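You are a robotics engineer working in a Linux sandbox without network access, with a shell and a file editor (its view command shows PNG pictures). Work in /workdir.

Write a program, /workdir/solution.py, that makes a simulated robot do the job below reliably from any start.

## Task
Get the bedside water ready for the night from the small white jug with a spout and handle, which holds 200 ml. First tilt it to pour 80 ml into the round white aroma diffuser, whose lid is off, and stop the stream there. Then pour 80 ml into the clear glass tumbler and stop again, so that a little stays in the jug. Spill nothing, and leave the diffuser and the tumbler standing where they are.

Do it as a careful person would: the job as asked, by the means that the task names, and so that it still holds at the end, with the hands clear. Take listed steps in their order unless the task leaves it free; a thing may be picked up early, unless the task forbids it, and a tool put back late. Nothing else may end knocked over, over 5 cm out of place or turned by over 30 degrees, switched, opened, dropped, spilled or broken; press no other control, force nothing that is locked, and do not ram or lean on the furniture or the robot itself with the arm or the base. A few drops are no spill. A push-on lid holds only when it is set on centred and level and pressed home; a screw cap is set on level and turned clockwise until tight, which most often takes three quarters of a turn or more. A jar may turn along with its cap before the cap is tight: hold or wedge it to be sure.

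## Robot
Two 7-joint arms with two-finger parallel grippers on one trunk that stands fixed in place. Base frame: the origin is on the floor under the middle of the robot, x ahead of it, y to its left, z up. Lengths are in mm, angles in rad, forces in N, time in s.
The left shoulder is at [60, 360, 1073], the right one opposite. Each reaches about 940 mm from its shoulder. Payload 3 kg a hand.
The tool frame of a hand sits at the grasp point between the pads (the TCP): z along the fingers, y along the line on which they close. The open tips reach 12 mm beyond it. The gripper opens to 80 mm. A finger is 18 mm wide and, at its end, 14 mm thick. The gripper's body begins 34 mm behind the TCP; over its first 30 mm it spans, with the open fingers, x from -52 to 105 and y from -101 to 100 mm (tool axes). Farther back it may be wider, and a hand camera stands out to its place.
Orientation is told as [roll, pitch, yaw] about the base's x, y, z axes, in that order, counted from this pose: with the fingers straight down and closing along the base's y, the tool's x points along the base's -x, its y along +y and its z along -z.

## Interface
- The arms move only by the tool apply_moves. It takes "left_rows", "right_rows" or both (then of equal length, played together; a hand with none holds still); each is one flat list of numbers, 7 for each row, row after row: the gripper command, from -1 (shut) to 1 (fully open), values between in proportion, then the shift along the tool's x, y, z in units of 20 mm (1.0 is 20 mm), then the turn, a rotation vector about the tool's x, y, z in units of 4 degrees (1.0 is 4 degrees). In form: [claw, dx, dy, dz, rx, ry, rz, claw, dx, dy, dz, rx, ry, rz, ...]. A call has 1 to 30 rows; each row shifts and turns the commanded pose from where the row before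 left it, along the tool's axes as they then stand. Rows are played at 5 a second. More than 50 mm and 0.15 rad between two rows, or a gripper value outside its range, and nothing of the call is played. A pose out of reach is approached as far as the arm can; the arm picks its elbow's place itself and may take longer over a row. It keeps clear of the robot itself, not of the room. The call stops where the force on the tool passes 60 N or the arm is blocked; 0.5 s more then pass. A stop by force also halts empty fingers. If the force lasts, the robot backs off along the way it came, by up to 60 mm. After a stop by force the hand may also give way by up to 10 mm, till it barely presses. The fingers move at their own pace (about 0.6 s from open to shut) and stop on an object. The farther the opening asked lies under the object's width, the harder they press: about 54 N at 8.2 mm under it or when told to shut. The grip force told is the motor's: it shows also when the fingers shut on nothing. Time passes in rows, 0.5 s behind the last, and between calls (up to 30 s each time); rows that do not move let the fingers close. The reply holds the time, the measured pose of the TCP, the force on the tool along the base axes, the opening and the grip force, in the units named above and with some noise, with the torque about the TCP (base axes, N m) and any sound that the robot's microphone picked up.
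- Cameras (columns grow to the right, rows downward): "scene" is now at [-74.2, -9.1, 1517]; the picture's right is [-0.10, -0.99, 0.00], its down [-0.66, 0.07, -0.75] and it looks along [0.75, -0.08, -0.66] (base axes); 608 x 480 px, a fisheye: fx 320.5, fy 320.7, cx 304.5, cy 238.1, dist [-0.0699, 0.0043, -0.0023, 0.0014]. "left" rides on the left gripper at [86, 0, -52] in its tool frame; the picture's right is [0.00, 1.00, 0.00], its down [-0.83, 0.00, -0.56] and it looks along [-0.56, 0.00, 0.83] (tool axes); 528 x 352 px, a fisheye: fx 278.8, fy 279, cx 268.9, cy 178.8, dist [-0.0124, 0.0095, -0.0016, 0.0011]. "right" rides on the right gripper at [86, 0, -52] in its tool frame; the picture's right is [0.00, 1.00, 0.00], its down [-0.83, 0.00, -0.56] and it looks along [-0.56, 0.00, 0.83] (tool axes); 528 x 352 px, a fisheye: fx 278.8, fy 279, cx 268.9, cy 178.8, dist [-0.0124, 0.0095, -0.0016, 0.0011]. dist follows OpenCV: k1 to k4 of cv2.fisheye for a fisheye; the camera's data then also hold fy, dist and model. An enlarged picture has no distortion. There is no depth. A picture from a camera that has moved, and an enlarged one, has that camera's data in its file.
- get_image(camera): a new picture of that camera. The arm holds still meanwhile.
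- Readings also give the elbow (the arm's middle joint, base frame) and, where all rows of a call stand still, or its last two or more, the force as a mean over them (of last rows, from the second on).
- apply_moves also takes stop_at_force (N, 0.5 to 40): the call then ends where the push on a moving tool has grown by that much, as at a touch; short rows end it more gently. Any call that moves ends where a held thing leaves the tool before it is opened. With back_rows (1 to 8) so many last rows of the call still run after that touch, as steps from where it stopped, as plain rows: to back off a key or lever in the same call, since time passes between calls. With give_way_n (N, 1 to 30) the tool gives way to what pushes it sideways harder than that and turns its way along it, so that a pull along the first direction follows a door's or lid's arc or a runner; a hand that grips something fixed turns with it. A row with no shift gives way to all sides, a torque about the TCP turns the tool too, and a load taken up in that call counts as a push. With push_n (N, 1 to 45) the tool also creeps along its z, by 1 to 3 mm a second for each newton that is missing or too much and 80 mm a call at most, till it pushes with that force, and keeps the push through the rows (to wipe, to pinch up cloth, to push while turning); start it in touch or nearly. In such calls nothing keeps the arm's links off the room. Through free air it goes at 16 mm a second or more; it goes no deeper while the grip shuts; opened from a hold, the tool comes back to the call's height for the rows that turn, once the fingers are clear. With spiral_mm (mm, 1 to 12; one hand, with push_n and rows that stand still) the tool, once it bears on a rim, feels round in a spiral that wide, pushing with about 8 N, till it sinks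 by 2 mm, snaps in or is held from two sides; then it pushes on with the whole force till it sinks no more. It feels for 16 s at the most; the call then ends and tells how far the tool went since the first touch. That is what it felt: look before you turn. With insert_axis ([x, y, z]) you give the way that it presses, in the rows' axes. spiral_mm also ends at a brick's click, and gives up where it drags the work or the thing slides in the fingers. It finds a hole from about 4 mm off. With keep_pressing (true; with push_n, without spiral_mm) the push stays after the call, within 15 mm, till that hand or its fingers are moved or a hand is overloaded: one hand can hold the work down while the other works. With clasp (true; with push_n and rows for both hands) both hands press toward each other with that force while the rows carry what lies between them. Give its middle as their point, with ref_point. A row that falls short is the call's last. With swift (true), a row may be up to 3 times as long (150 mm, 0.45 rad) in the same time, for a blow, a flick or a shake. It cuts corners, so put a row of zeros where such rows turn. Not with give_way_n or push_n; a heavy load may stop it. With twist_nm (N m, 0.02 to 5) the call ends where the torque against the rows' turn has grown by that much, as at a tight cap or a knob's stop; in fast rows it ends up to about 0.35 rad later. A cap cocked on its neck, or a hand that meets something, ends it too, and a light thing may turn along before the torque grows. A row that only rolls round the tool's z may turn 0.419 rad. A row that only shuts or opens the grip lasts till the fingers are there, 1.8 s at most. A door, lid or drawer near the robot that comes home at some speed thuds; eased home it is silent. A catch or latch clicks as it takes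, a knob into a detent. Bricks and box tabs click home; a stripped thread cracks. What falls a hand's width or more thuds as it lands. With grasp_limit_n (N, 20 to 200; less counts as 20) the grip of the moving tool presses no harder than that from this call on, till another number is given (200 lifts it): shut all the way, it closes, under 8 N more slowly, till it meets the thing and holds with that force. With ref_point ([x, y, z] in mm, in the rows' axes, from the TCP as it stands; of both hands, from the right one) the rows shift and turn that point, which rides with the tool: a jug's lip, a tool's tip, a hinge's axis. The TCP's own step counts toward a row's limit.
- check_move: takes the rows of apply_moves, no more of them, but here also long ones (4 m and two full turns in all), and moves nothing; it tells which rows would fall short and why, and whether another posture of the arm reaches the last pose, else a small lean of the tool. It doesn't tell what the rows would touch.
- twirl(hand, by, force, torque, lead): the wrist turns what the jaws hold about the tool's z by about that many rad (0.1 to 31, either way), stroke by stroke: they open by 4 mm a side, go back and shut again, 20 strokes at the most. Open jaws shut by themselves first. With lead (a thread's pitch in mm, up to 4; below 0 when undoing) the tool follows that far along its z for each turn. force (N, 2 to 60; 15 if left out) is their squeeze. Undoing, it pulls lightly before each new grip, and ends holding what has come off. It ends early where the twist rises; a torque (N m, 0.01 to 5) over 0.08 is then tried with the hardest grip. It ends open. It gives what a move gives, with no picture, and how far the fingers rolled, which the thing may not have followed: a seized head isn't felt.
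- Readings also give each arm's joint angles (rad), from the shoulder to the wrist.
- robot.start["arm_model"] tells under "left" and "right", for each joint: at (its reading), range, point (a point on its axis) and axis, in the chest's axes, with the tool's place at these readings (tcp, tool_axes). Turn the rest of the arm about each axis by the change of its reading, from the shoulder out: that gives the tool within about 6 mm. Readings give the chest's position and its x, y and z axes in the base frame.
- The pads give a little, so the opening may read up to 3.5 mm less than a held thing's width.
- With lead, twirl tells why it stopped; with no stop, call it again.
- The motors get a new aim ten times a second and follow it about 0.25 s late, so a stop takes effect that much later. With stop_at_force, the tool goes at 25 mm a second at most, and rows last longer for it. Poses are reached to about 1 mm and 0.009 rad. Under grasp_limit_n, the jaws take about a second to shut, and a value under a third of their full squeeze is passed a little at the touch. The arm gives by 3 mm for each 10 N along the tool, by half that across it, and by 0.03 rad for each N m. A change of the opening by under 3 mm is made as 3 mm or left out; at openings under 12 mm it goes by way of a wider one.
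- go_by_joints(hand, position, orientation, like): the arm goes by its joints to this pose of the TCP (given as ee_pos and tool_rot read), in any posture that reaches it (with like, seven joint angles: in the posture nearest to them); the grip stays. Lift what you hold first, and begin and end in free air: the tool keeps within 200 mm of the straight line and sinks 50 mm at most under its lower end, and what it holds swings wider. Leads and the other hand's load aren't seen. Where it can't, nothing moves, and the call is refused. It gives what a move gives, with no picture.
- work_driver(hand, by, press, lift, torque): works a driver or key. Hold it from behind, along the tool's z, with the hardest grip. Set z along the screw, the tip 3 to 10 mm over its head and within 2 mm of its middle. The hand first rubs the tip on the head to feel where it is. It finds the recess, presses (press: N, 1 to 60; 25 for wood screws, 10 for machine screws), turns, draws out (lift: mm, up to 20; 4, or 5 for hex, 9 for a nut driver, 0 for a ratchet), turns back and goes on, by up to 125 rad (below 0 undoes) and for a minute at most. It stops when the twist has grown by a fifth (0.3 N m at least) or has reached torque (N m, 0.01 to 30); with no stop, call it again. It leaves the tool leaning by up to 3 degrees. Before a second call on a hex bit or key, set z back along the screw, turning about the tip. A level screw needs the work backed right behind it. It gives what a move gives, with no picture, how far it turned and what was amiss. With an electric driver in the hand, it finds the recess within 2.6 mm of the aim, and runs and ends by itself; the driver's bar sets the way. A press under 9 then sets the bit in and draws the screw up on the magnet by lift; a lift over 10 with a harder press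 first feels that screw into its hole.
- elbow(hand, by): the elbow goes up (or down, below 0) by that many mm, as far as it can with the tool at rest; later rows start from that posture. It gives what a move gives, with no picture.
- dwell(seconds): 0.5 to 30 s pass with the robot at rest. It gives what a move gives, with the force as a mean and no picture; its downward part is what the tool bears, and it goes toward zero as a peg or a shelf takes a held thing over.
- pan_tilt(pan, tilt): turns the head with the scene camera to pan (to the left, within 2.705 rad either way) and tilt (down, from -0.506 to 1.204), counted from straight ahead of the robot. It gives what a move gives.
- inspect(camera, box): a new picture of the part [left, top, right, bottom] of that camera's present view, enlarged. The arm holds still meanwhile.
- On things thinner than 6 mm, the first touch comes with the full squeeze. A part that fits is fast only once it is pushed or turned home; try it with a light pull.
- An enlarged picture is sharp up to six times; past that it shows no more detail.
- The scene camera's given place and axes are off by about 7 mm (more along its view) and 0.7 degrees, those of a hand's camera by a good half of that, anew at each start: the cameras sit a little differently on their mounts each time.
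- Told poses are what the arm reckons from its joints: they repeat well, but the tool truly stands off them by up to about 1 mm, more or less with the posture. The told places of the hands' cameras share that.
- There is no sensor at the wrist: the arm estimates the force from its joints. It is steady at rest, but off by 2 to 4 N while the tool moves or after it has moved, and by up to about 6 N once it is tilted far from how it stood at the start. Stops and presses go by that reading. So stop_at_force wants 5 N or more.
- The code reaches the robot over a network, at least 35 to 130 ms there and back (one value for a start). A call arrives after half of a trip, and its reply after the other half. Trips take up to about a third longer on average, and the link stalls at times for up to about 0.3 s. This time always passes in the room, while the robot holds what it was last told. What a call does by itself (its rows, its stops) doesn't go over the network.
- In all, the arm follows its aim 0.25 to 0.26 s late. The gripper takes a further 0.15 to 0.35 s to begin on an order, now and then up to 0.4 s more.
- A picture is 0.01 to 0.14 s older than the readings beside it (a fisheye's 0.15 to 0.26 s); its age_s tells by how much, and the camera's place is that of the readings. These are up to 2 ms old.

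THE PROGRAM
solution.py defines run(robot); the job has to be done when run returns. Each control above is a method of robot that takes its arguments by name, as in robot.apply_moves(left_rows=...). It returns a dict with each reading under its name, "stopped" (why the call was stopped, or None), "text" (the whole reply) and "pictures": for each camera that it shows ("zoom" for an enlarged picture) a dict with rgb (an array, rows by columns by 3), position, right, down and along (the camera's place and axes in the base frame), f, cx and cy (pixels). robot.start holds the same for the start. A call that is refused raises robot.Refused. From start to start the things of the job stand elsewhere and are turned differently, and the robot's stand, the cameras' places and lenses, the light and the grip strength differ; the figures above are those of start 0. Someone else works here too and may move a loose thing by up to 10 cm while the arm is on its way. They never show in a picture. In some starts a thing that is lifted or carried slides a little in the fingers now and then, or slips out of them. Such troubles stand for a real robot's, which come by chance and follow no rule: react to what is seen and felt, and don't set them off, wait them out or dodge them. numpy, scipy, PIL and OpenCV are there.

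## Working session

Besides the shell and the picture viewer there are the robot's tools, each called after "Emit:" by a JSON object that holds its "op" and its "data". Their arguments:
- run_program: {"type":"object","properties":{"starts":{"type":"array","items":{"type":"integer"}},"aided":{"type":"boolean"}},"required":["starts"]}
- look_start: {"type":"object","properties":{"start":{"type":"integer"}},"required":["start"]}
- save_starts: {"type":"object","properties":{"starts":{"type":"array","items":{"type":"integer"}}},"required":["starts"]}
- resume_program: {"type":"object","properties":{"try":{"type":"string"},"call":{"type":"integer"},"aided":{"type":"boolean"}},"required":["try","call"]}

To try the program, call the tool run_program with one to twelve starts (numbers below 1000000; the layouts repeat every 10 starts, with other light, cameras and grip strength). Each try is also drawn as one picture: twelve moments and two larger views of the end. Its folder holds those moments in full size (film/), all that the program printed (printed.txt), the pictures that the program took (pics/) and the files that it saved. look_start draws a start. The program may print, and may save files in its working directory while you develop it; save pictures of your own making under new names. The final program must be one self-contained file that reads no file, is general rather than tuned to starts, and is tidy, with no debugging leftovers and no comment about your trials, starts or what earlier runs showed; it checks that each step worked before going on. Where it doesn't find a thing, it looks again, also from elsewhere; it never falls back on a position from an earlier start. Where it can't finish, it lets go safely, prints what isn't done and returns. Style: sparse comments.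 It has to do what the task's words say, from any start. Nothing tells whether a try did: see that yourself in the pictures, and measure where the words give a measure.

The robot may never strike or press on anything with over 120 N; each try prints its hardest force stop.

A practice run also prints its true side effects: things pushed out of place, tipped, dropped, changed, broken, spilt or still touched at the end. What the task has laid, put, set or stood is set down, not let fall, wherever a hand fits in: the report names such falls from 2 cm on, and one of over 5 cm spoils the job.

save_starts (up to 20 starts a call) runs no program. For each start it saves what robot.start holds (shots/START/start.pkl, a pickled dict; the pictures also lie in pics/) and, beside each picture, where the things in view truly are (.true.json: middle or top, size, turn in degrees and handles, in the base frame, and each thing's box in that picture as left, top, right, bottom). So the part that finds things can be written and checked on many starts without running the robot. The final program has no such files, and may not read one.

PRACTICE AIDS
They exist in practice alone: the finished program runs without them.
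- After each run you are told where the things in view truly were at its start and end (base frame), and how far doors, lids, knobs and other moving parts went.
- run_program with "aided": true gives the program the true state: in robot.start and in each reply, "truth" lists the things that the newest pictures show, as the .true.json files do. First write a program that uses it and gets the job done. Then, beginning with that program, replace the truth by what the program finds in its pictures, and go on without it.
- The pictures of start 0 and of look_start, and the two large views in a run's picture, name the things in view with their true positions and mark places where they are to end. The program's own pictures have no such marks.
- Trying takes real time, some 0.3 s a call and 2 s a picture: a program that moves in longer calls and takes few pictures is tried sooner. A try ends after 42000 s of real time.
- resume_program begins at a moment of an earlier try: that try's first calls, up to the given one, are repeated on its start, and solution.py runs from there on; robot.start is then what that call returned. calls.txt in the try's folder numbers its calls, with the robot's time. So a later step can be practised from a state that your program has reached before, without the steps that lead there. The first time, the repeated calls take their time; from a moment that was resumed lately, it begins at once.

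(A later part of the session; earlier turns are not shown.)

Emit:
{"op": "run_program", "data": {"starts": [25,26,21,29,27,28], "aided": true}}

```text
start 25: the program ran to its end; ended at 61 s after 65 calls; force stops 0; side effects: milk jug is still touched; picture: runs/013_start25/film.png
truly, at the start (base frame, mm): milk jug middle [453.0, -109.0, 542.0], turned -121.0 degrees; aroma diffuser middle [642.0, -158.0, 568.0], turned -140.0 degrees; tumbler middle [421.0, 2.0, 538.0], turned -140.0 degrees; fan head middle [622.0, 37.0, 714.0], turned to -0.0 degrees (shut 0.0, open 25.0); fan rotor middle [634.0, 23.0, 714.0], turned to -0.0 degrees (shut 0.0, open 360.0); desk fan plug middle [650.0, 225.0, 582.0], turned -50.0 degrees; parcel scale tare button middle [605.0, -246.0, 516.0], slid to -0.0 (shut 0.0, open 3.0); desk fan middle [570.0, 81.0, 581.0], turned 40.0 degrees; fan off button middle [515.0, 100.0, 515.0], slid to -0.0 (shut 0.0, open 3.0); fan high button middle [521.0, 53.0, 515.0], slid to -0.0 (shut 0.0, open 3.0); desk fan cord middle [611.0, 203.0, 509.0]; diffuser lid middle [709.0, 47.0, 512.0], turned -140.0 degrees; parcel scale middle [623.0, -171.0, 508.0], turned -126.0 degrees
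truly, at the end (base frame, mm): milk jug middle [424.0, -151.0, 571.0], turned 177.0 degrees; aroma diffuser middle [642.0, -158.0, 568.0], turned -140.0 degrees; tumbler middle [421.0, 2.0, 538.0], turned -140.0 degrees; aroma diffuser power button middle [609.0, -102.0, 568.0], slid to -0.0 (shut 0.0, open 3.0); top bedside drawer middle [522.0, -122.0, 375.0], slid to 34.6 (shut 0.0, open 292.0); parcel scale tare button middle [605.0, -246.0, 516.0], slid to -0.0 (shut 0.0, open 3.0); fan high button middle [521.0, 53.0, 515.0], slid to -0.0 (shut 0.0, open 3.0); parcel scale middle [623.0, -171.0, 508.0], turned -126.0 degrees; desk fan middle [570.0, 81.0, 581.0], turned 40.0 degrees; fan head middle [622.0, 37.0, 714.0], turned to -0.0 degrees (shut 0.0, open 25.0); fan rotor middle [634.0, 23.0, 714.0], turned to -0.0 degrees (shut 0.0, open 360.0); middle bedside drawer middle [513.0, -130.0, 231.0], slid to 50.3 (shut 0.0, open 292.0); rechargeable cell middle [396.0, -51.0, 209.0], turned -149.0 degrees; diffuser lid middle [709.0, 47.0, 512.0], turned -140.0 degrees; jar candle middle [777.0, -141.0, 540.0], turned -140.0 degrees; desk fan cord middle [611.0, 203.0, 509.0]
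truly, parts that move: fan head turns from 0 (shut) to 25 (open) degrees: -0 at the start, -0 to -0 on the way, -0 at the end; fan rotor turns from 0 (shut) to 360 (open) degrees: -0 at the start, -0 to -0 on the way, -0 at the end; parcel scale tare button slides from 0 (shut) to 3 (open) mm: -0 at the start, -0 to -0 on the way, -0 at the end; fan off button slides from 0 (shut) to 3 (open) mm: -0 at the start, -0 to -0 on the way, -0 at the end; fan high button slides from 0 (shut) to 3 (open) mm: -0 at the start, -0 to -0 on the way, -0 at the end; aroma diffuser power button slides from 0 (shut) to 3 (open) mm: -0 at the start, -0 to -0 on the way, -0 at the end; top bedside drawer slides from 0 (shut) to 292 (open) mm: 34.6 at the start, 34.6 to 34.6 on the way, 34.6 at the end; fan low button slides from 0 (shut) to 3 (open) mm: -0 at the start, -0 to -0 on the way, -0 at the end
grip 60.8 32.4
grip 79.8 0.3
grip 9.8 31.8
G1 35.8 tilt 0 c [-26.  41.   2.] gap 9.8
G2 37.3 tilt 0 c [-26.  40.   3.] gap 9.8
G3 40.1 tilt 7 c [-24.  38.   4.] gap 8.6
a 42.6 tilt 7 c [-24.  38.   3.] gap 8.6
b 44.9 tilt 8 c [-23.  38.   3.] gap 8.6
a 47.2 tilt 8 c [-23.  37.   3.] gap 8.6
b 49.5 tilt 8 c [-23.  38.   3.] gap 8.6
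a 51.8 tilt 7 c [-24.  38.   3.] gap 8.6
b 54.1 tilt 8 c [-25.  38.   5.] gap 8.3
a 56.3 tilt 7 c [-26.  38.   5.] gap 8.3
b 58.6 tilt 10 c [-25.  39.   5.] gap 8.5
G4 60.9 tilt 10 c [-25.  38.   5.] gap 8.5

start 26: the program ran to its end; ended at 65 s after 65 calls; force stops 0; side effects: milk jug is still touched; picture: runs/013_start26/film.png
truly, at the start (base frame, mm): milk jug middle [482.0, -26.0, 553.0], turned 44.0 degrees; aroma diffuser middle [662.0, -66.0, 579.0], turned -136.0 degrees; tumbler middle [419.0, 58.0, 549.0], turned 137.0 degrees; fan head middle [626.0, 126.0, 725.0], turned to -0.0 degrees (shut 0.0, open 25.0); fan rotor middle [639.0, 113.0, 725.0], turned to -0.0 degrees (shut 0.0, open 360.0); desk fan plug middle [638.0, 315.0, 593.0], turned -46.0 degrees; desk fan middle [571.0, 165.0, 592.0], turned 44.0 degrees; fan off button middle [514.0, 180.0, 526.0], slid to -0.0 (shut 0.0, open 3.0); fan high button middle [524.0, 134.0, 526.0], slid to -0.0 (shut 0.0, open 3.0); desk fan cord middle [602.0, 291.0, 519.0]; diffuser lid middle [712.0, 143.0, 523.0], turned -136.0 degrees; parcel scale tare button middle [631.0, -158.0, 527.0], slid to -0.0 (shut 0.0, open 3.0)
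truly, at the end (base frame, mm): milk jug middle [448.0, -76.0, 584.0], turned 180.0 degrees; aroma diffuser middle [662.0, -66.0, 579.0], turned -136.0 degrees; tumbler middle [419.0, 58.0, 549.0], turned 137.0 degrees; aroma diffuser power button middle [624.0, -13.0, 579.0], slid to -0.0 (shut 0.0, open 3.0); top bedside drawer middle [529.0, -49.0, 386.0], slid to 47.7 (shut 0.0, open 292.0); parcel scale tare button middle [631.0, -158.0, 527.0], slid to -0.0 (shut 0.0, open 3.0); fan high button middle [524.0, 134.0, 526.0], slid to -0.0 (shut 0.0, open 3.0); parcel scale middle [643.0, -81.0, 518.0], turned -122.0 degrees; desk fan middle [571.0, 165.0, 592.0], turned 44.0 degrees; fan head middle [626.0, 126.0, 725.0], turned to -0.0 degrees (shut 0.0, open 25.0); fan rotor middle [639.0, 113.0, 725.0], turned to -0.0 degrees (shut 0.0, open 360.0); middle bedside drawer middle [566.0, -14.0, 241.0], slid to 0.0 (shut 0.0, open 292.0); diffuser lid middle [712.0, 143.0, 523.0], turned -136.0 degrees; jar candle middle [794.0, -40.0, 551.0], turned -136.0 degrees; desk fan cord middle [602.0, 291.0, 519.0]
truly, parts that move: fan head turns from 0 (shut) to 25 (open) degrees: -0 at the start, -0 to -0 on the way, -0 at the end; fan rotor turns from 0 (shut) to 360 (open) degrees: -0 at the start, -0 to -0 on the way, -0 at the end; fan off button slides from 0 (shut) to 3 (open) mm: -0 at the start, -0 to -0 on the way, -0 at the end; fan high button slides from 0 (shut) to 3 (open) mm: -0 at the start, -0 to -0 on the way, -0 at the end; parcel scale tare button slides from 0 (shut) to 3 (open) mm: -0 at the start, -0 to -0 on the way, -0 at the end; aroma diffuser power button slides from 0 (shut) to 3 (open) mm: -0 at the start, -0 to -0 on the way, -0 at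 the end; top bedside drawer slides from 0 (shut) to 292 (open) mm: 47.7 at the start, 47.7 to 47.7 on the way, 47.7 at the end; middle bedside drawer slides from 0 (shut) to 292 (open) mm: 0 at the start, 0 to 0 on the way, 0 at the end
grip 61.0 46.1
grip 79.9 0.0
grip 9.2 46.0
G1 40.3 tilt 1 c [-25.  41.   3.] gap 9.2
G2 41.7 tilt 2 c [-25.  41.   3.] gap 9.2
G3 44.5 tilt 1 c [-25.  41.   3.] gap 9.2
a 46.9 tilt 1 c [-25.  41.   3.] gap 9.2
b 49.2 tilt 1 c [-25.  41.   3.] gap 9.2
a 51.4 tilt 1 c [-25.  41.   3.] gap 9.2
b 53.6 tilt 1 c [-25.  41.   3.] gap 9.2
a 55.9 tilt 1 c [-25.  41.   3.] gap 9.2
b 58.1 tilt 1 c [-25.  41.   3.] gap 9.2
a 60.3 tilt 1 c [-26.  41.   3.] gap 9.2
b 62.5 tilt 1 c [-25.  42.   3.] gap 9.2
G4 64.7 tilt 1 c [-25.  42.   3.] gap 9.2

start 21: the program ran to its end; ended at 64 s after 65 calls; force stops 0; side effects: milk jug is still touched; picture: runs/013_start21/film.png
truly, at the start (base frame, mm): milk jug middle [428.0, 13.0, 550.0], turned -136.0 degrees; aroma diffuser middle [619.0, -37.0, 576.0], turned -134.0 degrees; tumbler middle [317.0, 66.0, 546.0], turned -58.0 degrees; fan head middle [576.0, 154.0, 722.0], turned to -0.0 degrees (shut 0.0, open 25.0); fan rotor middle [589.0, 142.0, 722.0], turned to -0.0 degrees (shut 0.0, open 360.0); desk fan plug middle [581.0, 344.0, 590.0], turned -44.0 degrees; desk fan middle [519.0, 191.0, 589.0], turned 46.0 degrees; fan off button middle [462.0, 204.0, 523.0], slid to -0.0 (shut 0.0, open 3.0); desk fan cord middle [545.0, 317.0, 516.0]; fan high button middle [474.0, 158.0, 523.0], slid to -0.0 (shut 0.0, open 3.0); parcel scale tare button middle [592.0, -129.0, 524.0], slid to -0.0 (shut 0.0, open 3.0); parcel scale middle [601.0, -52.0, 515.0], turned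 -120.0 degrees
truly, at the end (base frame, mm): milk jug middle [403.0, -56.0, 580.0], turned -180.0 degrees; aroma diffuser middle [619.0, -37.0, 576.0], turned -134.0 degrees; tumbler middle [317.0, 66.0, 546.0], turned -58.0 degrees; aroma diffuser power button middle [579.0, 15.0, 576.0], slid to -0.0 (shut 0.0, open 3.0); parcel scale tare button middle [592.0, -129.0, 524.0], slid to -0.0 (shut 0.0, open 3.0); fan high button middle [474.0, 158.0, 523.0], slid to -0.0 (shut 0.0, open 3.0); parcel scale middle [601.0, -52.0, 515.0], turned -120.0 degrees; top bedside drawer middle [519.0, 10.0, 383.0], slid to 0.0 (shut 0.0, open 292.0); fan off button middle [462.0, 204.0, 523.0], slid to -0.0 (shut 0.0, open 3.0); desk fan middle [519.0, 191.0, 589.0], turned 46.0 degrees; fan head middle [576.0, 154.0, 722.0], turned to -0.0 degrees (shut 0.0, open 25.0); fan rotor middle [589.0, 142.0, 722.0], turned to -0.0 degrees (shut 0.0, open 360.0); middle bedside drawer middle [521.0, 12.0, 238.0], slid to 0.0 (shut 0.0, open 292.0); diffuser lid middle [661.0, 174.0, 520.0], turned -134.0 degrees; jar candle middle [750.0, -5.0, 548.0], turned -134.0 degrees; desk fan cord middle [545.0, 317.0, 516.0]
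truly, parts that move: fan head turns from 0 (shut) to 25 (open) degrees: -0 at the start, -0 to -0 on the way, -0 at the end; fan rotor turns from 0 (shut) to 360 (open) degrees: -0 at the start, -0 to -0 on the way, -0 at the end; fan off button slides from 0 (shut) to 3 (open) mm: -0 at the start, -0 to -0 on the way, -0 at the end; fan high button slides from 0 (shut) to 3 (open) mm: -0 at the start, -0 to -0 on the way, -0 at the end; parcel scale tare button slides from 0 (shut) to 3 (open) mm: -0 at the start, -0 to -0 on the way, -0 at the end; aroma diffuser power button slides from 0 (shut) to 3 (open) mm: -0 at the start, -0 to -0 on the way, -0 at the end; top bedside drawer slides from 0 (shut) to 292 (open) mm: 0 at the start, 0 to 0 on the way, 0 at the end; fan low button slides from 0 (shut) to 3 (open) mm: -0 at the start, -0 to -0 on the way, -0 at the end
grip 60.9 40.8
grip 79.9 0.0
grip 9.5 40.8
G1 36.8 tilt 1 c [-25.  41.   2.] gap 9.5
G2 38.5 tilt 2 c [-25.  41.   2.] gap 9.5
G3 41.5 tilt 2 c [-25.  42.   2.] gap 9.5
a 44.1 tilt 2 c [-25.  41.   2.] gap 9.5
b 46.6 tilt 2 c [-24.  41.   2.] gap 9.5
a 48.9 tilt 2 c [-25.  42.   1.] gap 9.5
b 51.3 tilt 2 c [-25.  42.   1.] gap 9.5
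a 53.7 tilt 1 c [-25.  41.   2.] gap 9.2
b 56.0 tilt 4 c [-25.  39.   2.] gap 8.5
a 58.4 tilt 4 c [-25.  39.   2.] gap 8.5
b 60.8 tilt 4 c [-24.  39.   1.] gap 8.5
G4 63.1 tilt 4 c [-24.  40.   2.] gap 8.5

start 29: the program ran to its end; ended at 67 s after 65 calls; force stops 0; side effects: milk jug is still touched; picture: runs/013_start29/film.png
truly, at the start (base frame, mm): milk jug middle [459.0, -29.0, 551.0], turned 50.0 degrees; aroma diffuser middle [641.0, -53.0, 577.0], turned -130.0 degrees; tumbler middle [356.0, 23.0, 547.0], turned -70.0 degrees; fan head middle [587.0, 136.0, 723.0], turned to -0.0 degrees (shut 0.0, open 25.0); fan rotor middle [601.0, 124.0, 723.0], turned to -0.0 degrees (shut 0.0, open 360.0); desk fan plug middle [582.0, 325.0, 591.0], turned -40.0 degrees; desk fan middle [529.0, 169.0, 589.0], turned 50.0 degrees; fan high button middle [485.0, 134.0, 524.0], slid to -0.0 (shut 0.0, open 3.0); fan off button middle [471.0, 179.0, 524.0], slid to -0.0 (shut 0.0, open 3.0)
truly, at the end (base frame, mm): milk jug middle [426.0, -85.0, 581.0], turned -174.0 degrees; aroma diffuser middle [641.0, -53.0, 577.0], turned -130.0 degrees; tumbler middle [356.0, 23.0, 547.0], turned -70.0 degrees; aroma diffuser power button middle [599.0, -4.0, 577.0], slid to -0.0 (shut 0.0, open 3.0); parcel scale tare button middle [619.0, -147.0, 525.0], slid to -0.0 (shut 0.0, open 3.0); parcel scale middle [624.0, -69.0, 516.0], turned -116.0 degrees; fan high button middle [485.0, 134.0, 524.0], slid to -0.0 (shut 0.0, open 3.0); top bedside drawer middle [539.0, -12.0, 384.0], slid to 0.0 (shut 0.0, open 292.0); fan off button middle [471.0, 179.0, 524.0], slid to -0.0 (shut 0.0, open 3.0); desk fan middle [529.0, 169.0, 589.0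], turned 50.0 degrees; fan head middle [587.0, 136.0, 723.0], turned to -0.0 degrees (shut 0.0, open 25.0); fan rotor middle [601.0, 124.0, 723.0], turned to -0.0 degrees (shut 0.0, open 360.0); middle bedside drawer middle [541.0, -9.0, 239.0], slid to 0.0 (shut 0.0, open 292.0); diffuser lid middle [671.0, 160.0, 521.0], turned -130.0 degrees; jar candle middle [771.0, -14.0, 548.0], turned -130.0 degrees; desk fan cord middle [548.0, 297.0, 517.0]
truly, parts that move: fan head turns from 0 (shut) to 25 (open) degrees: -0 at the start, -0 to -0 on the way, -0 at the end; fan rotor turns from 0 (shut) to 360 (open) degrees: -0 at the start, -0 to -0 on the way, -0 at the end; fan high button slides from 0 (shut) to 3 (open) mm: -0 at the start, -0 to -0 on the way, -0 at the end; fan off button slides from 0 (shut) to 3 (open) mm: -0 at the start, -0 to -0 on the way, -0 at the end; aroma diffuser power button slides from 0 (shut) to 3 (open) mm: -0 at the start, -0 to -0 on the way, -0 at the end; parcel scale tare button slides from 0 (shut) to 3 (open) mm: -0 at the start, -0 to -0 on the way, -0 at the end; top bedside drawer slides from 0 (shut) to 292 (open) mm: 0 at the start, 0 to 0 on the way, 0 at the end; middle bedside drawer slides from 0 (shut) to 292 (open) mm: 0 at the start, 0 to 0 on the way, 0 at the end
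grip 60.7 49.8
grip 79.9 0.1
grip 9.2 49.9
G1 41.2 tilt 0 c [-25.  42.   3.] gap 9.2
G2 42.7 tilt 2 c [-25.  42.   3.] gap 9.7
G3 45.7 tilt 2 c [-25.  41.   3.] gap 9.5
a 48.2 tilt 3 c [-25.  41.   3.] gap 9.5
b 50.5 tilt 2 c [-25.  42.   3.] gap 9.5
a 52.8 tilt 2 c [-24.  42.   3.] gap 9.5
b 55.1 tilt 2 c [-25.  42.   3.] gap 9.5
a 57.6 tilt 2 c [-25.  41.   3.] gap 9.5
b 59.9 tilt 2 c [-25.  42.   3.] gap 9.5
a 62.2 tilt 2 c [-25.  42.   3.] gap 9.5
b 64.5 tilt 2 c [-25.  40.   4.] gap 8.8
G4 67.0 tilt 4 c [-24.  39.   3.] gap 8.4

start 27: the program ran to its end; ended at 67 s after 65 calls; force stops 0; side effects: milk jug is still touched; picture: runs/013_start27/film.png
truly, at the start (base frame, mm): milk jug middle [483.0, -121.0, 542.0], turned 45.0 degrees; aroma diffuser middle [663.0, -160.0, 568.0], turned -135.0 degrees; tumbler middle [438.0, -8.0, 538.0], turned 129.0 degrees; fan head middle [625.0, 32.0, 714.0], turned to -0.0 degrees (shut 0.0, open 25.0); fan rotor middle [638.0, 19.0, 714.0], turned to -0.0 degrees (shut 0.0, open 360.0); desk fan plug middle [635.0, 222.0, 583.0], turned -45.0 degrees; parcel scale tare button middle [633.0, -252.0, 516.0], slid to -0.0 (shut 0.0, open 3.0); fan off button middle [513.0, 85.0, 515.0], slid to -0.0 (shut 0.0, open 3.0); desk fan middle [569.0, 71.0, 581.0], turned 45.0 degrees; fan low button middle [516.0, 60.0, 515.0], slid to -0.0 (shut 0.0, open 3.0); parcel scale middle [645.0, -174.0, 508.0], turned -121.0 degrees; fan high button middle [523.0, 39.0, 515.0], slid to -0.0 (shut 0.0, open 3.0); desk fan cord middle [599.0, 196.0, 509.0]
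truly, at the end (base frame, mm): milk jug middle [445.0, -173.0, 572.0], turned -179.0 degrees; aroma diffuser middle [663.0, -160.0, 568.0], turned -135.0 degrees; tumbler middle [438.0, -8.0, 538.0], turned 129.0 degrees; aroma diffuser power button middle [625.0, -107.0, 568.0], slid to -0.0 (shut 0.0, open 3.0); top bedside drawer middle [541.0, -134.0, 375.0], slid to 33.0 (shut 0.0, open 292.0); parcel scale tare button middle [633.0, -252.0, 516.0], slid to -0.0 (shut 0.0, open 3.0); parcel scale middle [645.0, -174.0, 508.0], turned -121.0 degrees; fan off button middle [513.0, 85.0, 515.0], slid to -0.0 (shut 0.0, open 3.0); desk fan middle [569.0, 71.0, 581.0], turned 45.0 degrees; fan head middle [625.0, 32.0, 714.0], turned to -0.0 degrees (shut 0.0, open 25.0); fan rotor middle [638.0, 19.0, 714.0], turned to -0.0 degrees (shut 0.0, open 360.0); middle bedside drawer middle [567.0, -108.0, 231.0], slid to 0.0 (shut 0.0, open 292.0); diffuser lid middle [711.0, 50.0, 512.0], turned -135.0 degrees; jar candle middle [795.0, -131.0, 540.0], turned -135.0 degrees; desk fan cord middle [599.0, 196.0, 509.0]
truly, parts that move: fan head turns from 0 (shut) to 25 (open) degrees: -0 at the start, -0 to -0 on the way, -0 at the end; fan rotor turns from 0 (shut) to 360 (open) degrees: -0 at the start, -0 to -0 on the way, -0 at the end; parcel scale tare button slides from 0 (shut) to 3 (open) mm: -0 at the start, -0 to -0 on the way, -0 at the end; fan off button slides from 0 (shut) to 3 (open) mm: -0 at the start, -0 to -0 on the way, -0 at the end; fan low button slides from 0 (shut) to 3 (open) mm: -0 at the start, -0 to -0 on the way, -0 at the end; fan high button slides from 0 (shut) to 3 (open) mm: -0 at the start, -0 to -0 on the way, -0 at the end;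 aroma diffuser power button slides from 0 (shut) to 3 (open) mm: -0 at the start, -0 to -0 on the way, -0 at the end; top bedside drawer slides from 0 (shut) to 292 (open) mm: 33 at the start, 33 to 33 on the way, 33 at the end
grip 60.7 38.5
grip 79.8 0.0
grip 9.6 39.1
G1 40.7 tilt 1 c [-25.  41.   3.] gap 9.6
G2 42.2 tilt 2 c [-25.  42.   2.] gap 9.6
G3 45.1 tilt 1 c [-25.  41.   3.] gap 9.6
a 47.7 tilt 1 c [-25.  41.   2.] gap 9.6
b 49.9 tilt 1 c [-25.  41.   2.] gap 9.6
a 52.2 tilt 5 c [-25.  38.   2.] gap 8.5
b 54.5 tilt 5 c [-25.  39.   2.] gap 8.5
a 56.8 tilt 5 c [-24.  39.   2.] gap 8.5
b 59.1 tilt 5 c [-25.  39.   2.] gap 8.5
a 61.4 tilt 5 c [-25.  39.   2.] gap 8.5
b 63.7 tilt 5 c [-25.  38.   2.] gap 8.5
G4 66.2 tilt 5 c [-24.  39.   3.] gap 8.5

start 28: the program ran to its end; ended at 64 s after 65 calls; force stops 0; side effects: milk jug is still touched; picture: runs/013_start28/film.png
truly, at the start (base frame, mm): milk jug middle [470.0, 28.0, 542.0], turned 52.0 degrees; aroma diffuser middle [653.0, 11.0, 568.0], turned -128.0 degrees; tumbler middle [384.0, 110.0, 538.0], turned -5.0 degrees; fan head middle [592.0, 198.0, 714.0], turned to -0.0 degrees (shut 0.0, open 25.0); fan rotor middle [607.0, 186.0, 714.0], turned to -0.0 degrees (shut 0.0, open 360.0); desk fan plug middle [580.0, 387.0, 582.0], turned -38.0 degrees; parcel scale tare button middle [634.0, -83.0, 516.0], slid to -0.0 (shut 0.0, open 3.0); aroma diffuser power button middle [609.0, 59.0, 568.0], slid to -0.0 (shut 0.0, open 3.0); parcel scale middle [637.0, -5.0, 507.0], turned -114.0 degrees; desk fan middle [533.0, 229.0, 580.0], turned 52.0 degrees; fan off button middle [475.0, 237.0, 515.0], slid to -0.0 (shut 0.0, open 3.0); desk fan cord middle [547.0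, 357.0, 508.0]; fan low button middle [481.0, 213.0, 515.0], slid to -0.0 (shut 0.0, open 3.0); fan high button middle [491.0, 192.0, 515.0], slid to -0.0 (shut 0.0, open 3.0); jar candle middle [781.0, 55.0, 539.0], turned -128.0 degrees; diffuser lid middle [676.0, 225.0, 512.0], turned -128.0 degrees
truly, at the end (base frame, mm): milk jug middle [439.0, -29.0, 571.0], turned -172.0 degrees; aroma diffuser middle [653.0, 11.0, 568.0], turned -128.0 degrees; tumbler middle [384.0, 110.0, 538.0], turned -5.0 degrees; coin middle [446.0, -4.0, 345.0], turned -104.0 degrees; aroma diffuser power button middle [609.0, 59.0, 568.0], slid to -0.0 (shut 0.0, open 3.0); top bedside drawer middle [516.0, 6.0, 374.0], slid to 53.4 (shut 0.0, open 292.0); parcel scale tare button middle [634.0, -83.0, 516.0], slid to -0.0 (shut 0.0, open 3.0); fan high button middle [491.0, 192.0, 515.0], slid to -0.0 (shut 0.0, open 3.0); parcel scale middle [637.0, -5.0, 507.0], turned -114.0 degrees; fan off button middle [475.0, 237.0, 515.0], slid to -0.0 (shut 0.0, open 3.0); desk fan middle [533.0, 229.0, 580.0], turned 52.0 degrees; fan head middle [592.0, 198.0, 714.0], turned to -0.0 degrees (shut 0.0, open 25.0); fan rotor middle [607.0, 186.0, 714.0], turned to -0.0 degrees (shut 0.0, open 360.0); middle bedside drawer middle [551.0, 51.0, 230.0], slid to 0.0 (shut 0.0, open 292.0); diffuser lid middle [676.0, 225.0, 512.0], turned -128.0 degrees; jar candle middle [781.0, 55.0, 539.0], turned -128.0 degrees
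truly, parts that move: fan head turns from 0 (shut) to 25 (open) degrees: -0 at the start, -0 to -0 on the way, -0 at the end; fan rotor turns from 0 (shut) to 360 (open) degrees: -0 at the start, -0 to -0 on the way, -0 at the end; parcel scale tare button slides from 0 (shut) to 3 (open) mm: -0 at the start, -0 to -0 on the way, -0 at the end; aroma diffuser power button slides from 0 (shut) to 3 (open) mm: -0 at the start, -0 to -0 on the way, -0 at the end; fan off button slides from 0 (shut) to 3 (open) mm: -0 at the start, -0 to -0 on the way, -0 at the end; fan low button slides from 0 (shut) to 3 (open) mm: -0 at the start, -0 to -0 on the way, -0 at the end; fan high button slides from 0 (shut) to 3 (open) mm: -0 at the start, -0 to -0 on the way, -0 at the end; top bedside drawer slides from 0 (shut) to 292 (open) mm: 53.4 at the start, 53.4 to 53.4 on the way, 53.4 at the end
grip 61.2 21.8
grip 79.9 0.1
grip 10.2 21.9
G1 40.1 tilt 0 c [-26.  41.   4.] gap 10.2
G2 41.3 tilt 0 c [-26.  41.   4.] gap 10.2
G3 44.1 tilt 1 c [-27.  40.   3.] gap 10.2
a 46.4 tilt 0 c [-26.  41.   4.] gap 10.2
b 48.6 tilt 0 c [-26.  41.   4.] gap 10.2
a 50.9 tilt 0 c [-26.  40.   4.] gap 10.2
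b 53.1 tilt 0 c [-26.  40.   4.] gap 10.2
a 55.3 tilt 0 c [-26.  40.   4.] gap 10.2
b 57.5 tilt 0 c [-27.  41.   4.] gap 10.2
a 59.8 tilt 0 c [-27.  41.   3.] gap 10.2
b 62.0 tilt 0 c [-27.  41.   4.] gap 10.2
G4 64.2 tilt 0 c [-27.  41.   4.] gap 10.2
```

```bash
cd /workdir && ls && ls dev runs && cat dev/base.py
```

```text
dev
pics
runs
shots
solution.py
start0
tab.py
tab2.py
dev:
base.py
e1.py
e2.py
e3.py
e4.py
e5.py
e6.py
e7.py
e8.py
hdr.py
k1.py
k2.py
k3.py
k4.py
k5.py
log.py
mont.py
util.py

runs:
002_start1
003_start0
004_start0
005_start0
006_start0
007_start0
008_start0
009_start0
010_start21
010_start22
010_start23
011_start20
011_start21
011_start22
011_start23
011_start24
011_start25
011_start26
011_start27
011_start28
011_start29
012_start21
012_start25
012_start26
012_start29
013_start21
013_start25
013_start26
013_start27
013_start28
013_start29
import json, pickle, time
import numpy as np, cv2
from scipy.spatial.transform import Rotation as Rot

DOWN = np.diag([-1.0, 1.0, -1.0])

def unit(v):
    v = np.asarray(v, float)
    return v / np.linalg.norm(v, axis=-1, keepdims=True)

def tool_matrix(rpy):
    return Rot.from_euler('xyz', rpy).as_matrix() @ DOWN

def tool_rpy(R):
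    return Rot.from_matrix(R @ DOWN).as_euler('xyz')

class Cam:
    def __init__(self, p):
        self.rgb = p.get('rgb')
        self.pos = np.array(p['position'], float)
        A = np.array([p['right'], p['down'], p['along']], float)
        u, _, vt = np.linalg.svd(A)
        self.A = u @ vt
        self.f = np.array([p['f'], p.get('fy', p['f'])], float)
        self.c = np.array([p['cx'], p['cy']], float)
        self.k = np.array(p['dist'], float) if p.get('model') == 'fisheye' else None

    def project(self, P):
        q = (np.asarray(P, float) - self.pos) @ self.A.T
        if self.k is None:
            return q[..., :2] / q[..., 2:] * self.f + self.c
        r = np.hypot(q[..., 0], q[..., 1]) + 1e-9
        t = np.arctan2(r, q[..., 2])
        d = t * (1 + sum(k * t ** (2 * i + 2) for i, k in enumerate(self.k)))
        return q[..., :2] * (d / r)[..., None] * self.f + self.c

    def ray(self, uv):
        m = (np.asarray(uv, float) - self.c) / self.f
        if self.k is None:
            return unit(np.concatenate([m, np.ones_like(m[..., :1])], -1)) @ self.A
        d = np.linalg.norm(m, axis=-1) + 1e-9
        t = d.copy()
        for _ in range(8):
            t = d / (1 + sum(k * t ** (2 * i + 2) for i, k in enumerate(self.k)))
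        return np.concatenate([m * (np.sin(t) / d)[..., None], np.cos(t)[..., None]], -1) @ self.A

    def hit(self, uv, z):
        d = self.ray(uv)
        return self.pos + d * ((z - self.pos[2]) / d[..., 2])[..., None]

def rot(axis, angle):
    return Rot.from_rotvec(unit(axis) * angle).as_matrix()

def pose_of(r, hand):
    return np.array(r[hand + '_ee_pos'], float), tool_matrix(r[hand + '_tool_rot'])

CAM_AT = np.array([86.0, 0.0, -52.0])
CAM_ALONG = unit([-0.5621, 0.0, 0.8271])

def rows_to(p0, R0, p1, R1, claw, step=30.0, turn=0.12):
    rv = Rot.from_matrix(R0.T @ R1).as_rotvec()
    n = int(max(1, np.ceil(np.linalg.norm(p1 - p0) / step), np.ceil(np.linalg.norm(rv) / turn)))
    out = []
    for i in range(n):
        R = R0 @ Rot.from_rotvec(rv * i / n).as_matrix()
        out.append([claw, *(R.T @ (p1 - p0) / n / 20), *(rv / n / np.radians(4))])
    return out

class H:
    def __init__(self, robot, hand):
        self.robot, self.hand, self.claw = robot, hand, 1.0
        self.r = robot.start
        self.p, self.R = pose_of(self.r, hand)
    def play(self, rows, **kw):
        for i in range(0, len(rows), 30):
            self.r = self.robot.apply_moves(**{self.hand + '_rows': [float(x) for r in rows[i:i+30] for x in r]}, **kw)
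            if self.r['stopped']:
                print('STOP', self.r['stopped']); break
        self.p, self.R = pose_of(self.r, self.hand)
        return self.r
    def go(self, p, R=None, step=30., turn=0.12, **kw):
        R = self.R if R is None else R
        p = np.array(p, float)
        r = self.play(rows_to(self.p, self.R, p, R, self.claw, step, turn), **kw)
        print(self.hand, 't', r['clock'], 'err', np.round(self.p - p, 1), np.round(Rot.from_matrix(self.R @ R.T).as_rotvec(), 3), 'q', r[self.hand + '_joint angles'], 'F', r[self.hand+'_force'], 'gap', r[self.hand+'_finger_gap'])
        return r

def zoom_at(robot, cam, C, P, half):
    u, v = C.project(P)
    w, h = (608, 480) if cam == 'scene' else (528, 352)
    u = np.clip(u, half, w - half); v = np.clip(v, half, h - half)
    return robot.inspect(camera=cam, box=[int(u - half), int(v - half), int(u + half), int(v + half)])

def look_pose(target, az, el, dist):
    """tool pose whose camera, seen from the target, lies at azimuth az, elevation el; camera on the upper side."""
    d = -np.array([np.cos(az) * np.cos(el), np.sin(az) * np.cos(el), np.sin(el)])
    y = unit(np.cross(d, [0, 0, 1.0]))
    Cw = np.stack([y, np.cross(d, y), d], 1)
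    Ct = np.stack([[0, 1.0, 0], np.cross(CAM_ALONG, [0, 1.0, 0]), CAM_ALONG], 1)
    R = Cw @ Ct.T
    return np.asarray(target) - d * dist - R @ CAM_AT, R

class Chain:
    def __init__(self, start, hand):
        m = start['arm_model'][hand]
        self.at, self.range = np.array(m['at']), np.array(m['range'])
        o = np.array(start['chest position'])
        self.point, self.axis = np.array(m['point']) + o, unit(m['axis'])
        self.tcp, self.R = np.array(m['tcp']) + o, np.array(m['tool_axes']).T
    def fk(self, q):
        M = Rot.from_rotvec(self.axis * (q - self.at)[:, None]).as_matrix()
        R, t, P, A = np.eye(3), np.zeros(3), [], []
        for i in range(7):
            P.append(R @ self.point[i] + t); A.append(R @ self.axis[i])
            t = t + R @ (self.point[i] - M[i] @ self.point[i]); R = R @ M[i]
        return R @ self.tcp + t, R @ self.R, np.array(P), np.array(A)
    def ik(self, p, R, q, n=30, pull=0.0):
        q = np.array(q, float)
        for _ in range(n):
            p0, R0, P, A = self.fk(q)
            e = np.r_[(p - p0) / 300, Rot.from_matrix(R @ R0.T).as_rotvec()]
            J = np.vstack([np.cross(A, p0 - P).T / 300, A.T])
            Ji = J.T @ np.linalg.inv(J @ J.T + 1e-4 * np.eye(6))
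            lo, hi = q - self.range[:, 0], self.range[:, 1] - q
            g = np.clip(0.5 - lo, 0, None) - np.clip(0.5 - hi, 0, None)
            g[2] -= pull * q[2]
            dq = Ji @ e + (np.eye(7) - Ji @ J) @ g * 0.5
            q = np.clip(q + dq * min(1, 0.3 / (np.abs(dq).max() + 1e-9)), self.range[:, 0], self.range[:, 1])
        p0, R0, P, A = self.fk(q)
        return q, np.linalg.norm(p - p0) + 300 * np.linalg.norm(Rot.from_matrix(R @ R0.T).as_rotvec())

Z = np.array([0, 0, 1.0])
LIP = np.array([-37.0, 0, 100])
def jug_R(psi, th):
    return rot(Z, psi) @ rot([0, 1, 0], -th)
def grasp_in_jug(lean, z=80.):
    return np.array([0, 0, z]), rot([0, 1, 0], lean) @ np.diag([1.0, -1, -1])

def grasp2(kind, lean):
    """camera on the spout's side, tool leaning toward the handle"""
    R = rot([0, 1, 0], lean) @ DOWN
    if kind == 'neck':
        return np.array([0, 0, 86.]) - 3 * R[:, 2], R
    return np.array([66., 0, 77]), R

def grasp3(kind, lean, side):
    """side=+1: camera on the handle's side, -1: on the spout's side"""
    R = rot([0, 1, 0], lean) @ np.diag([side, -side, -1.0])
    if kind == 'neck':
        return (np.array([0, 0, 86.]) - 3 * R[:, 2] if lean > 0.3 else np.array([0, 0, 80.])), R
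    return np.array([66., 0, 77]), R

def via(Hd, poses, step=25., turn=0.1, **kw):
    rows = []; p, R = Hd.p, Hd.R
    for p1, R1 in poses:
        rows += rows_to(p, R, np.array(p1, float), R1, Hd.claw, step, turn); p, R = np.array(p1, float), R1
    r = Hd.play(rows, **kw)
    e, a = np.linalg.norm(Hd.p - p), np.linalg.norm(Rot.from_matrix(Hd.R @ R.T).as_rotvec())
    open('moves.txt', 'a').write(str((Hd.hand, r['clock'], np.round(Hd.p - p, 1), round(a, 3), r[Hd.hand + '_joint angles'], r[Hd.hand+'_force'], r[Hd.hand+'_finger_gap'])) + '\n')
    if e > 2.5 or a > .02: print('ERR', r['clock'], round(e, 1), round(a, 3), r[Hd.hand + '_joint angles'])
    return r
def grip(Hd, c, n=3, **kw):
    Hd.claw = c
    r = Hd.play([[c, 0, 0, 0, 0, 0, 0]] * n, **kw)
    print('grip', r[Hd.hand + '_finger_gap'], r[Hd.hand + '_grip_force'])
def tr(r, name='milk jug'):
    for t in r.get('truth', []):
        if t['name'] == name: return t

FRONT = np.array([(-37.5,100),(-35,93),(-32,86),(-31,78),(-34.5,60),(-37.5,42),(-36.5,25),(-33,12),(-28,0)],float)
def lip_height(th, prof, back, clear=9.):
    """prof: vessel outline (radius, z below top); lip is `back` short of the centre"""
    t=np.linspace(0,len(FRONT)-1,60); F=np.stack([np.interp(t,np.arange(len(FRONT)),FRONT[:,k]) for k in (0,1)],1)-[-37,100]
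    x=-F[:,0]*np.cos(th)+F[:,1]*np.sin(th)-back; z=F[:,0]*np.sin(th)+F[:,1]*np.cos(th)
    prof=np.array(prof,float)
    t=np.linspace(0,len(prof)-1,40); V=np.stack([np.interp(t,np.arange(len(prof)),prof[:,k]) for k in (0,1)],1)
    dx=x[:,None]+V[None,:,0]
    ok=np.abs(dx)<clear
    need=V[None,:,1]-z[:,None]+np.sqrt(np.clip(clear**2-dx**2,0,None))
    return max(12.,need[ok].max() if ok.any() else 0)
DIFF=[(39,0),(52,-15),(61,-32),(64,-50),(60,-70)]
TUMB=[(39,0),(37,-40),(34,-92)]
def pour_pose(m,psi,th,prof,back,gp,gR):
    Rj=jug_R(psi,th); lip=m+back*np.array([np.cos(psi),np.sin(psi),0])+[0,0,lip_height(th,prof,back)]
    return lip+Rj@(gp-LIP),Rj@gR

def eye_pose(target, az, el, d, flip=False):
    dv=-np.array([np.cos(az)*np.cos(el),np.sin(az)*np.cos(el),np.sin(el)])
    R=rot([0,0,1],az-np.pi)@rot([0,1,0],-(np.radians(55.8)-el))@DOWN
    return np.asarray(target)-dv*d-R@CAM_AT, R

def hook(phi=-30., p=(68., 3., 52.)):
    f = np.radians(phi); x = np.array([-np.sin(f), 0, np.cos(f)]); z = np.array([0, -1.0, 0])
    return np.array(p), np.stack([x, np.cross(z, x), z], 1)
```

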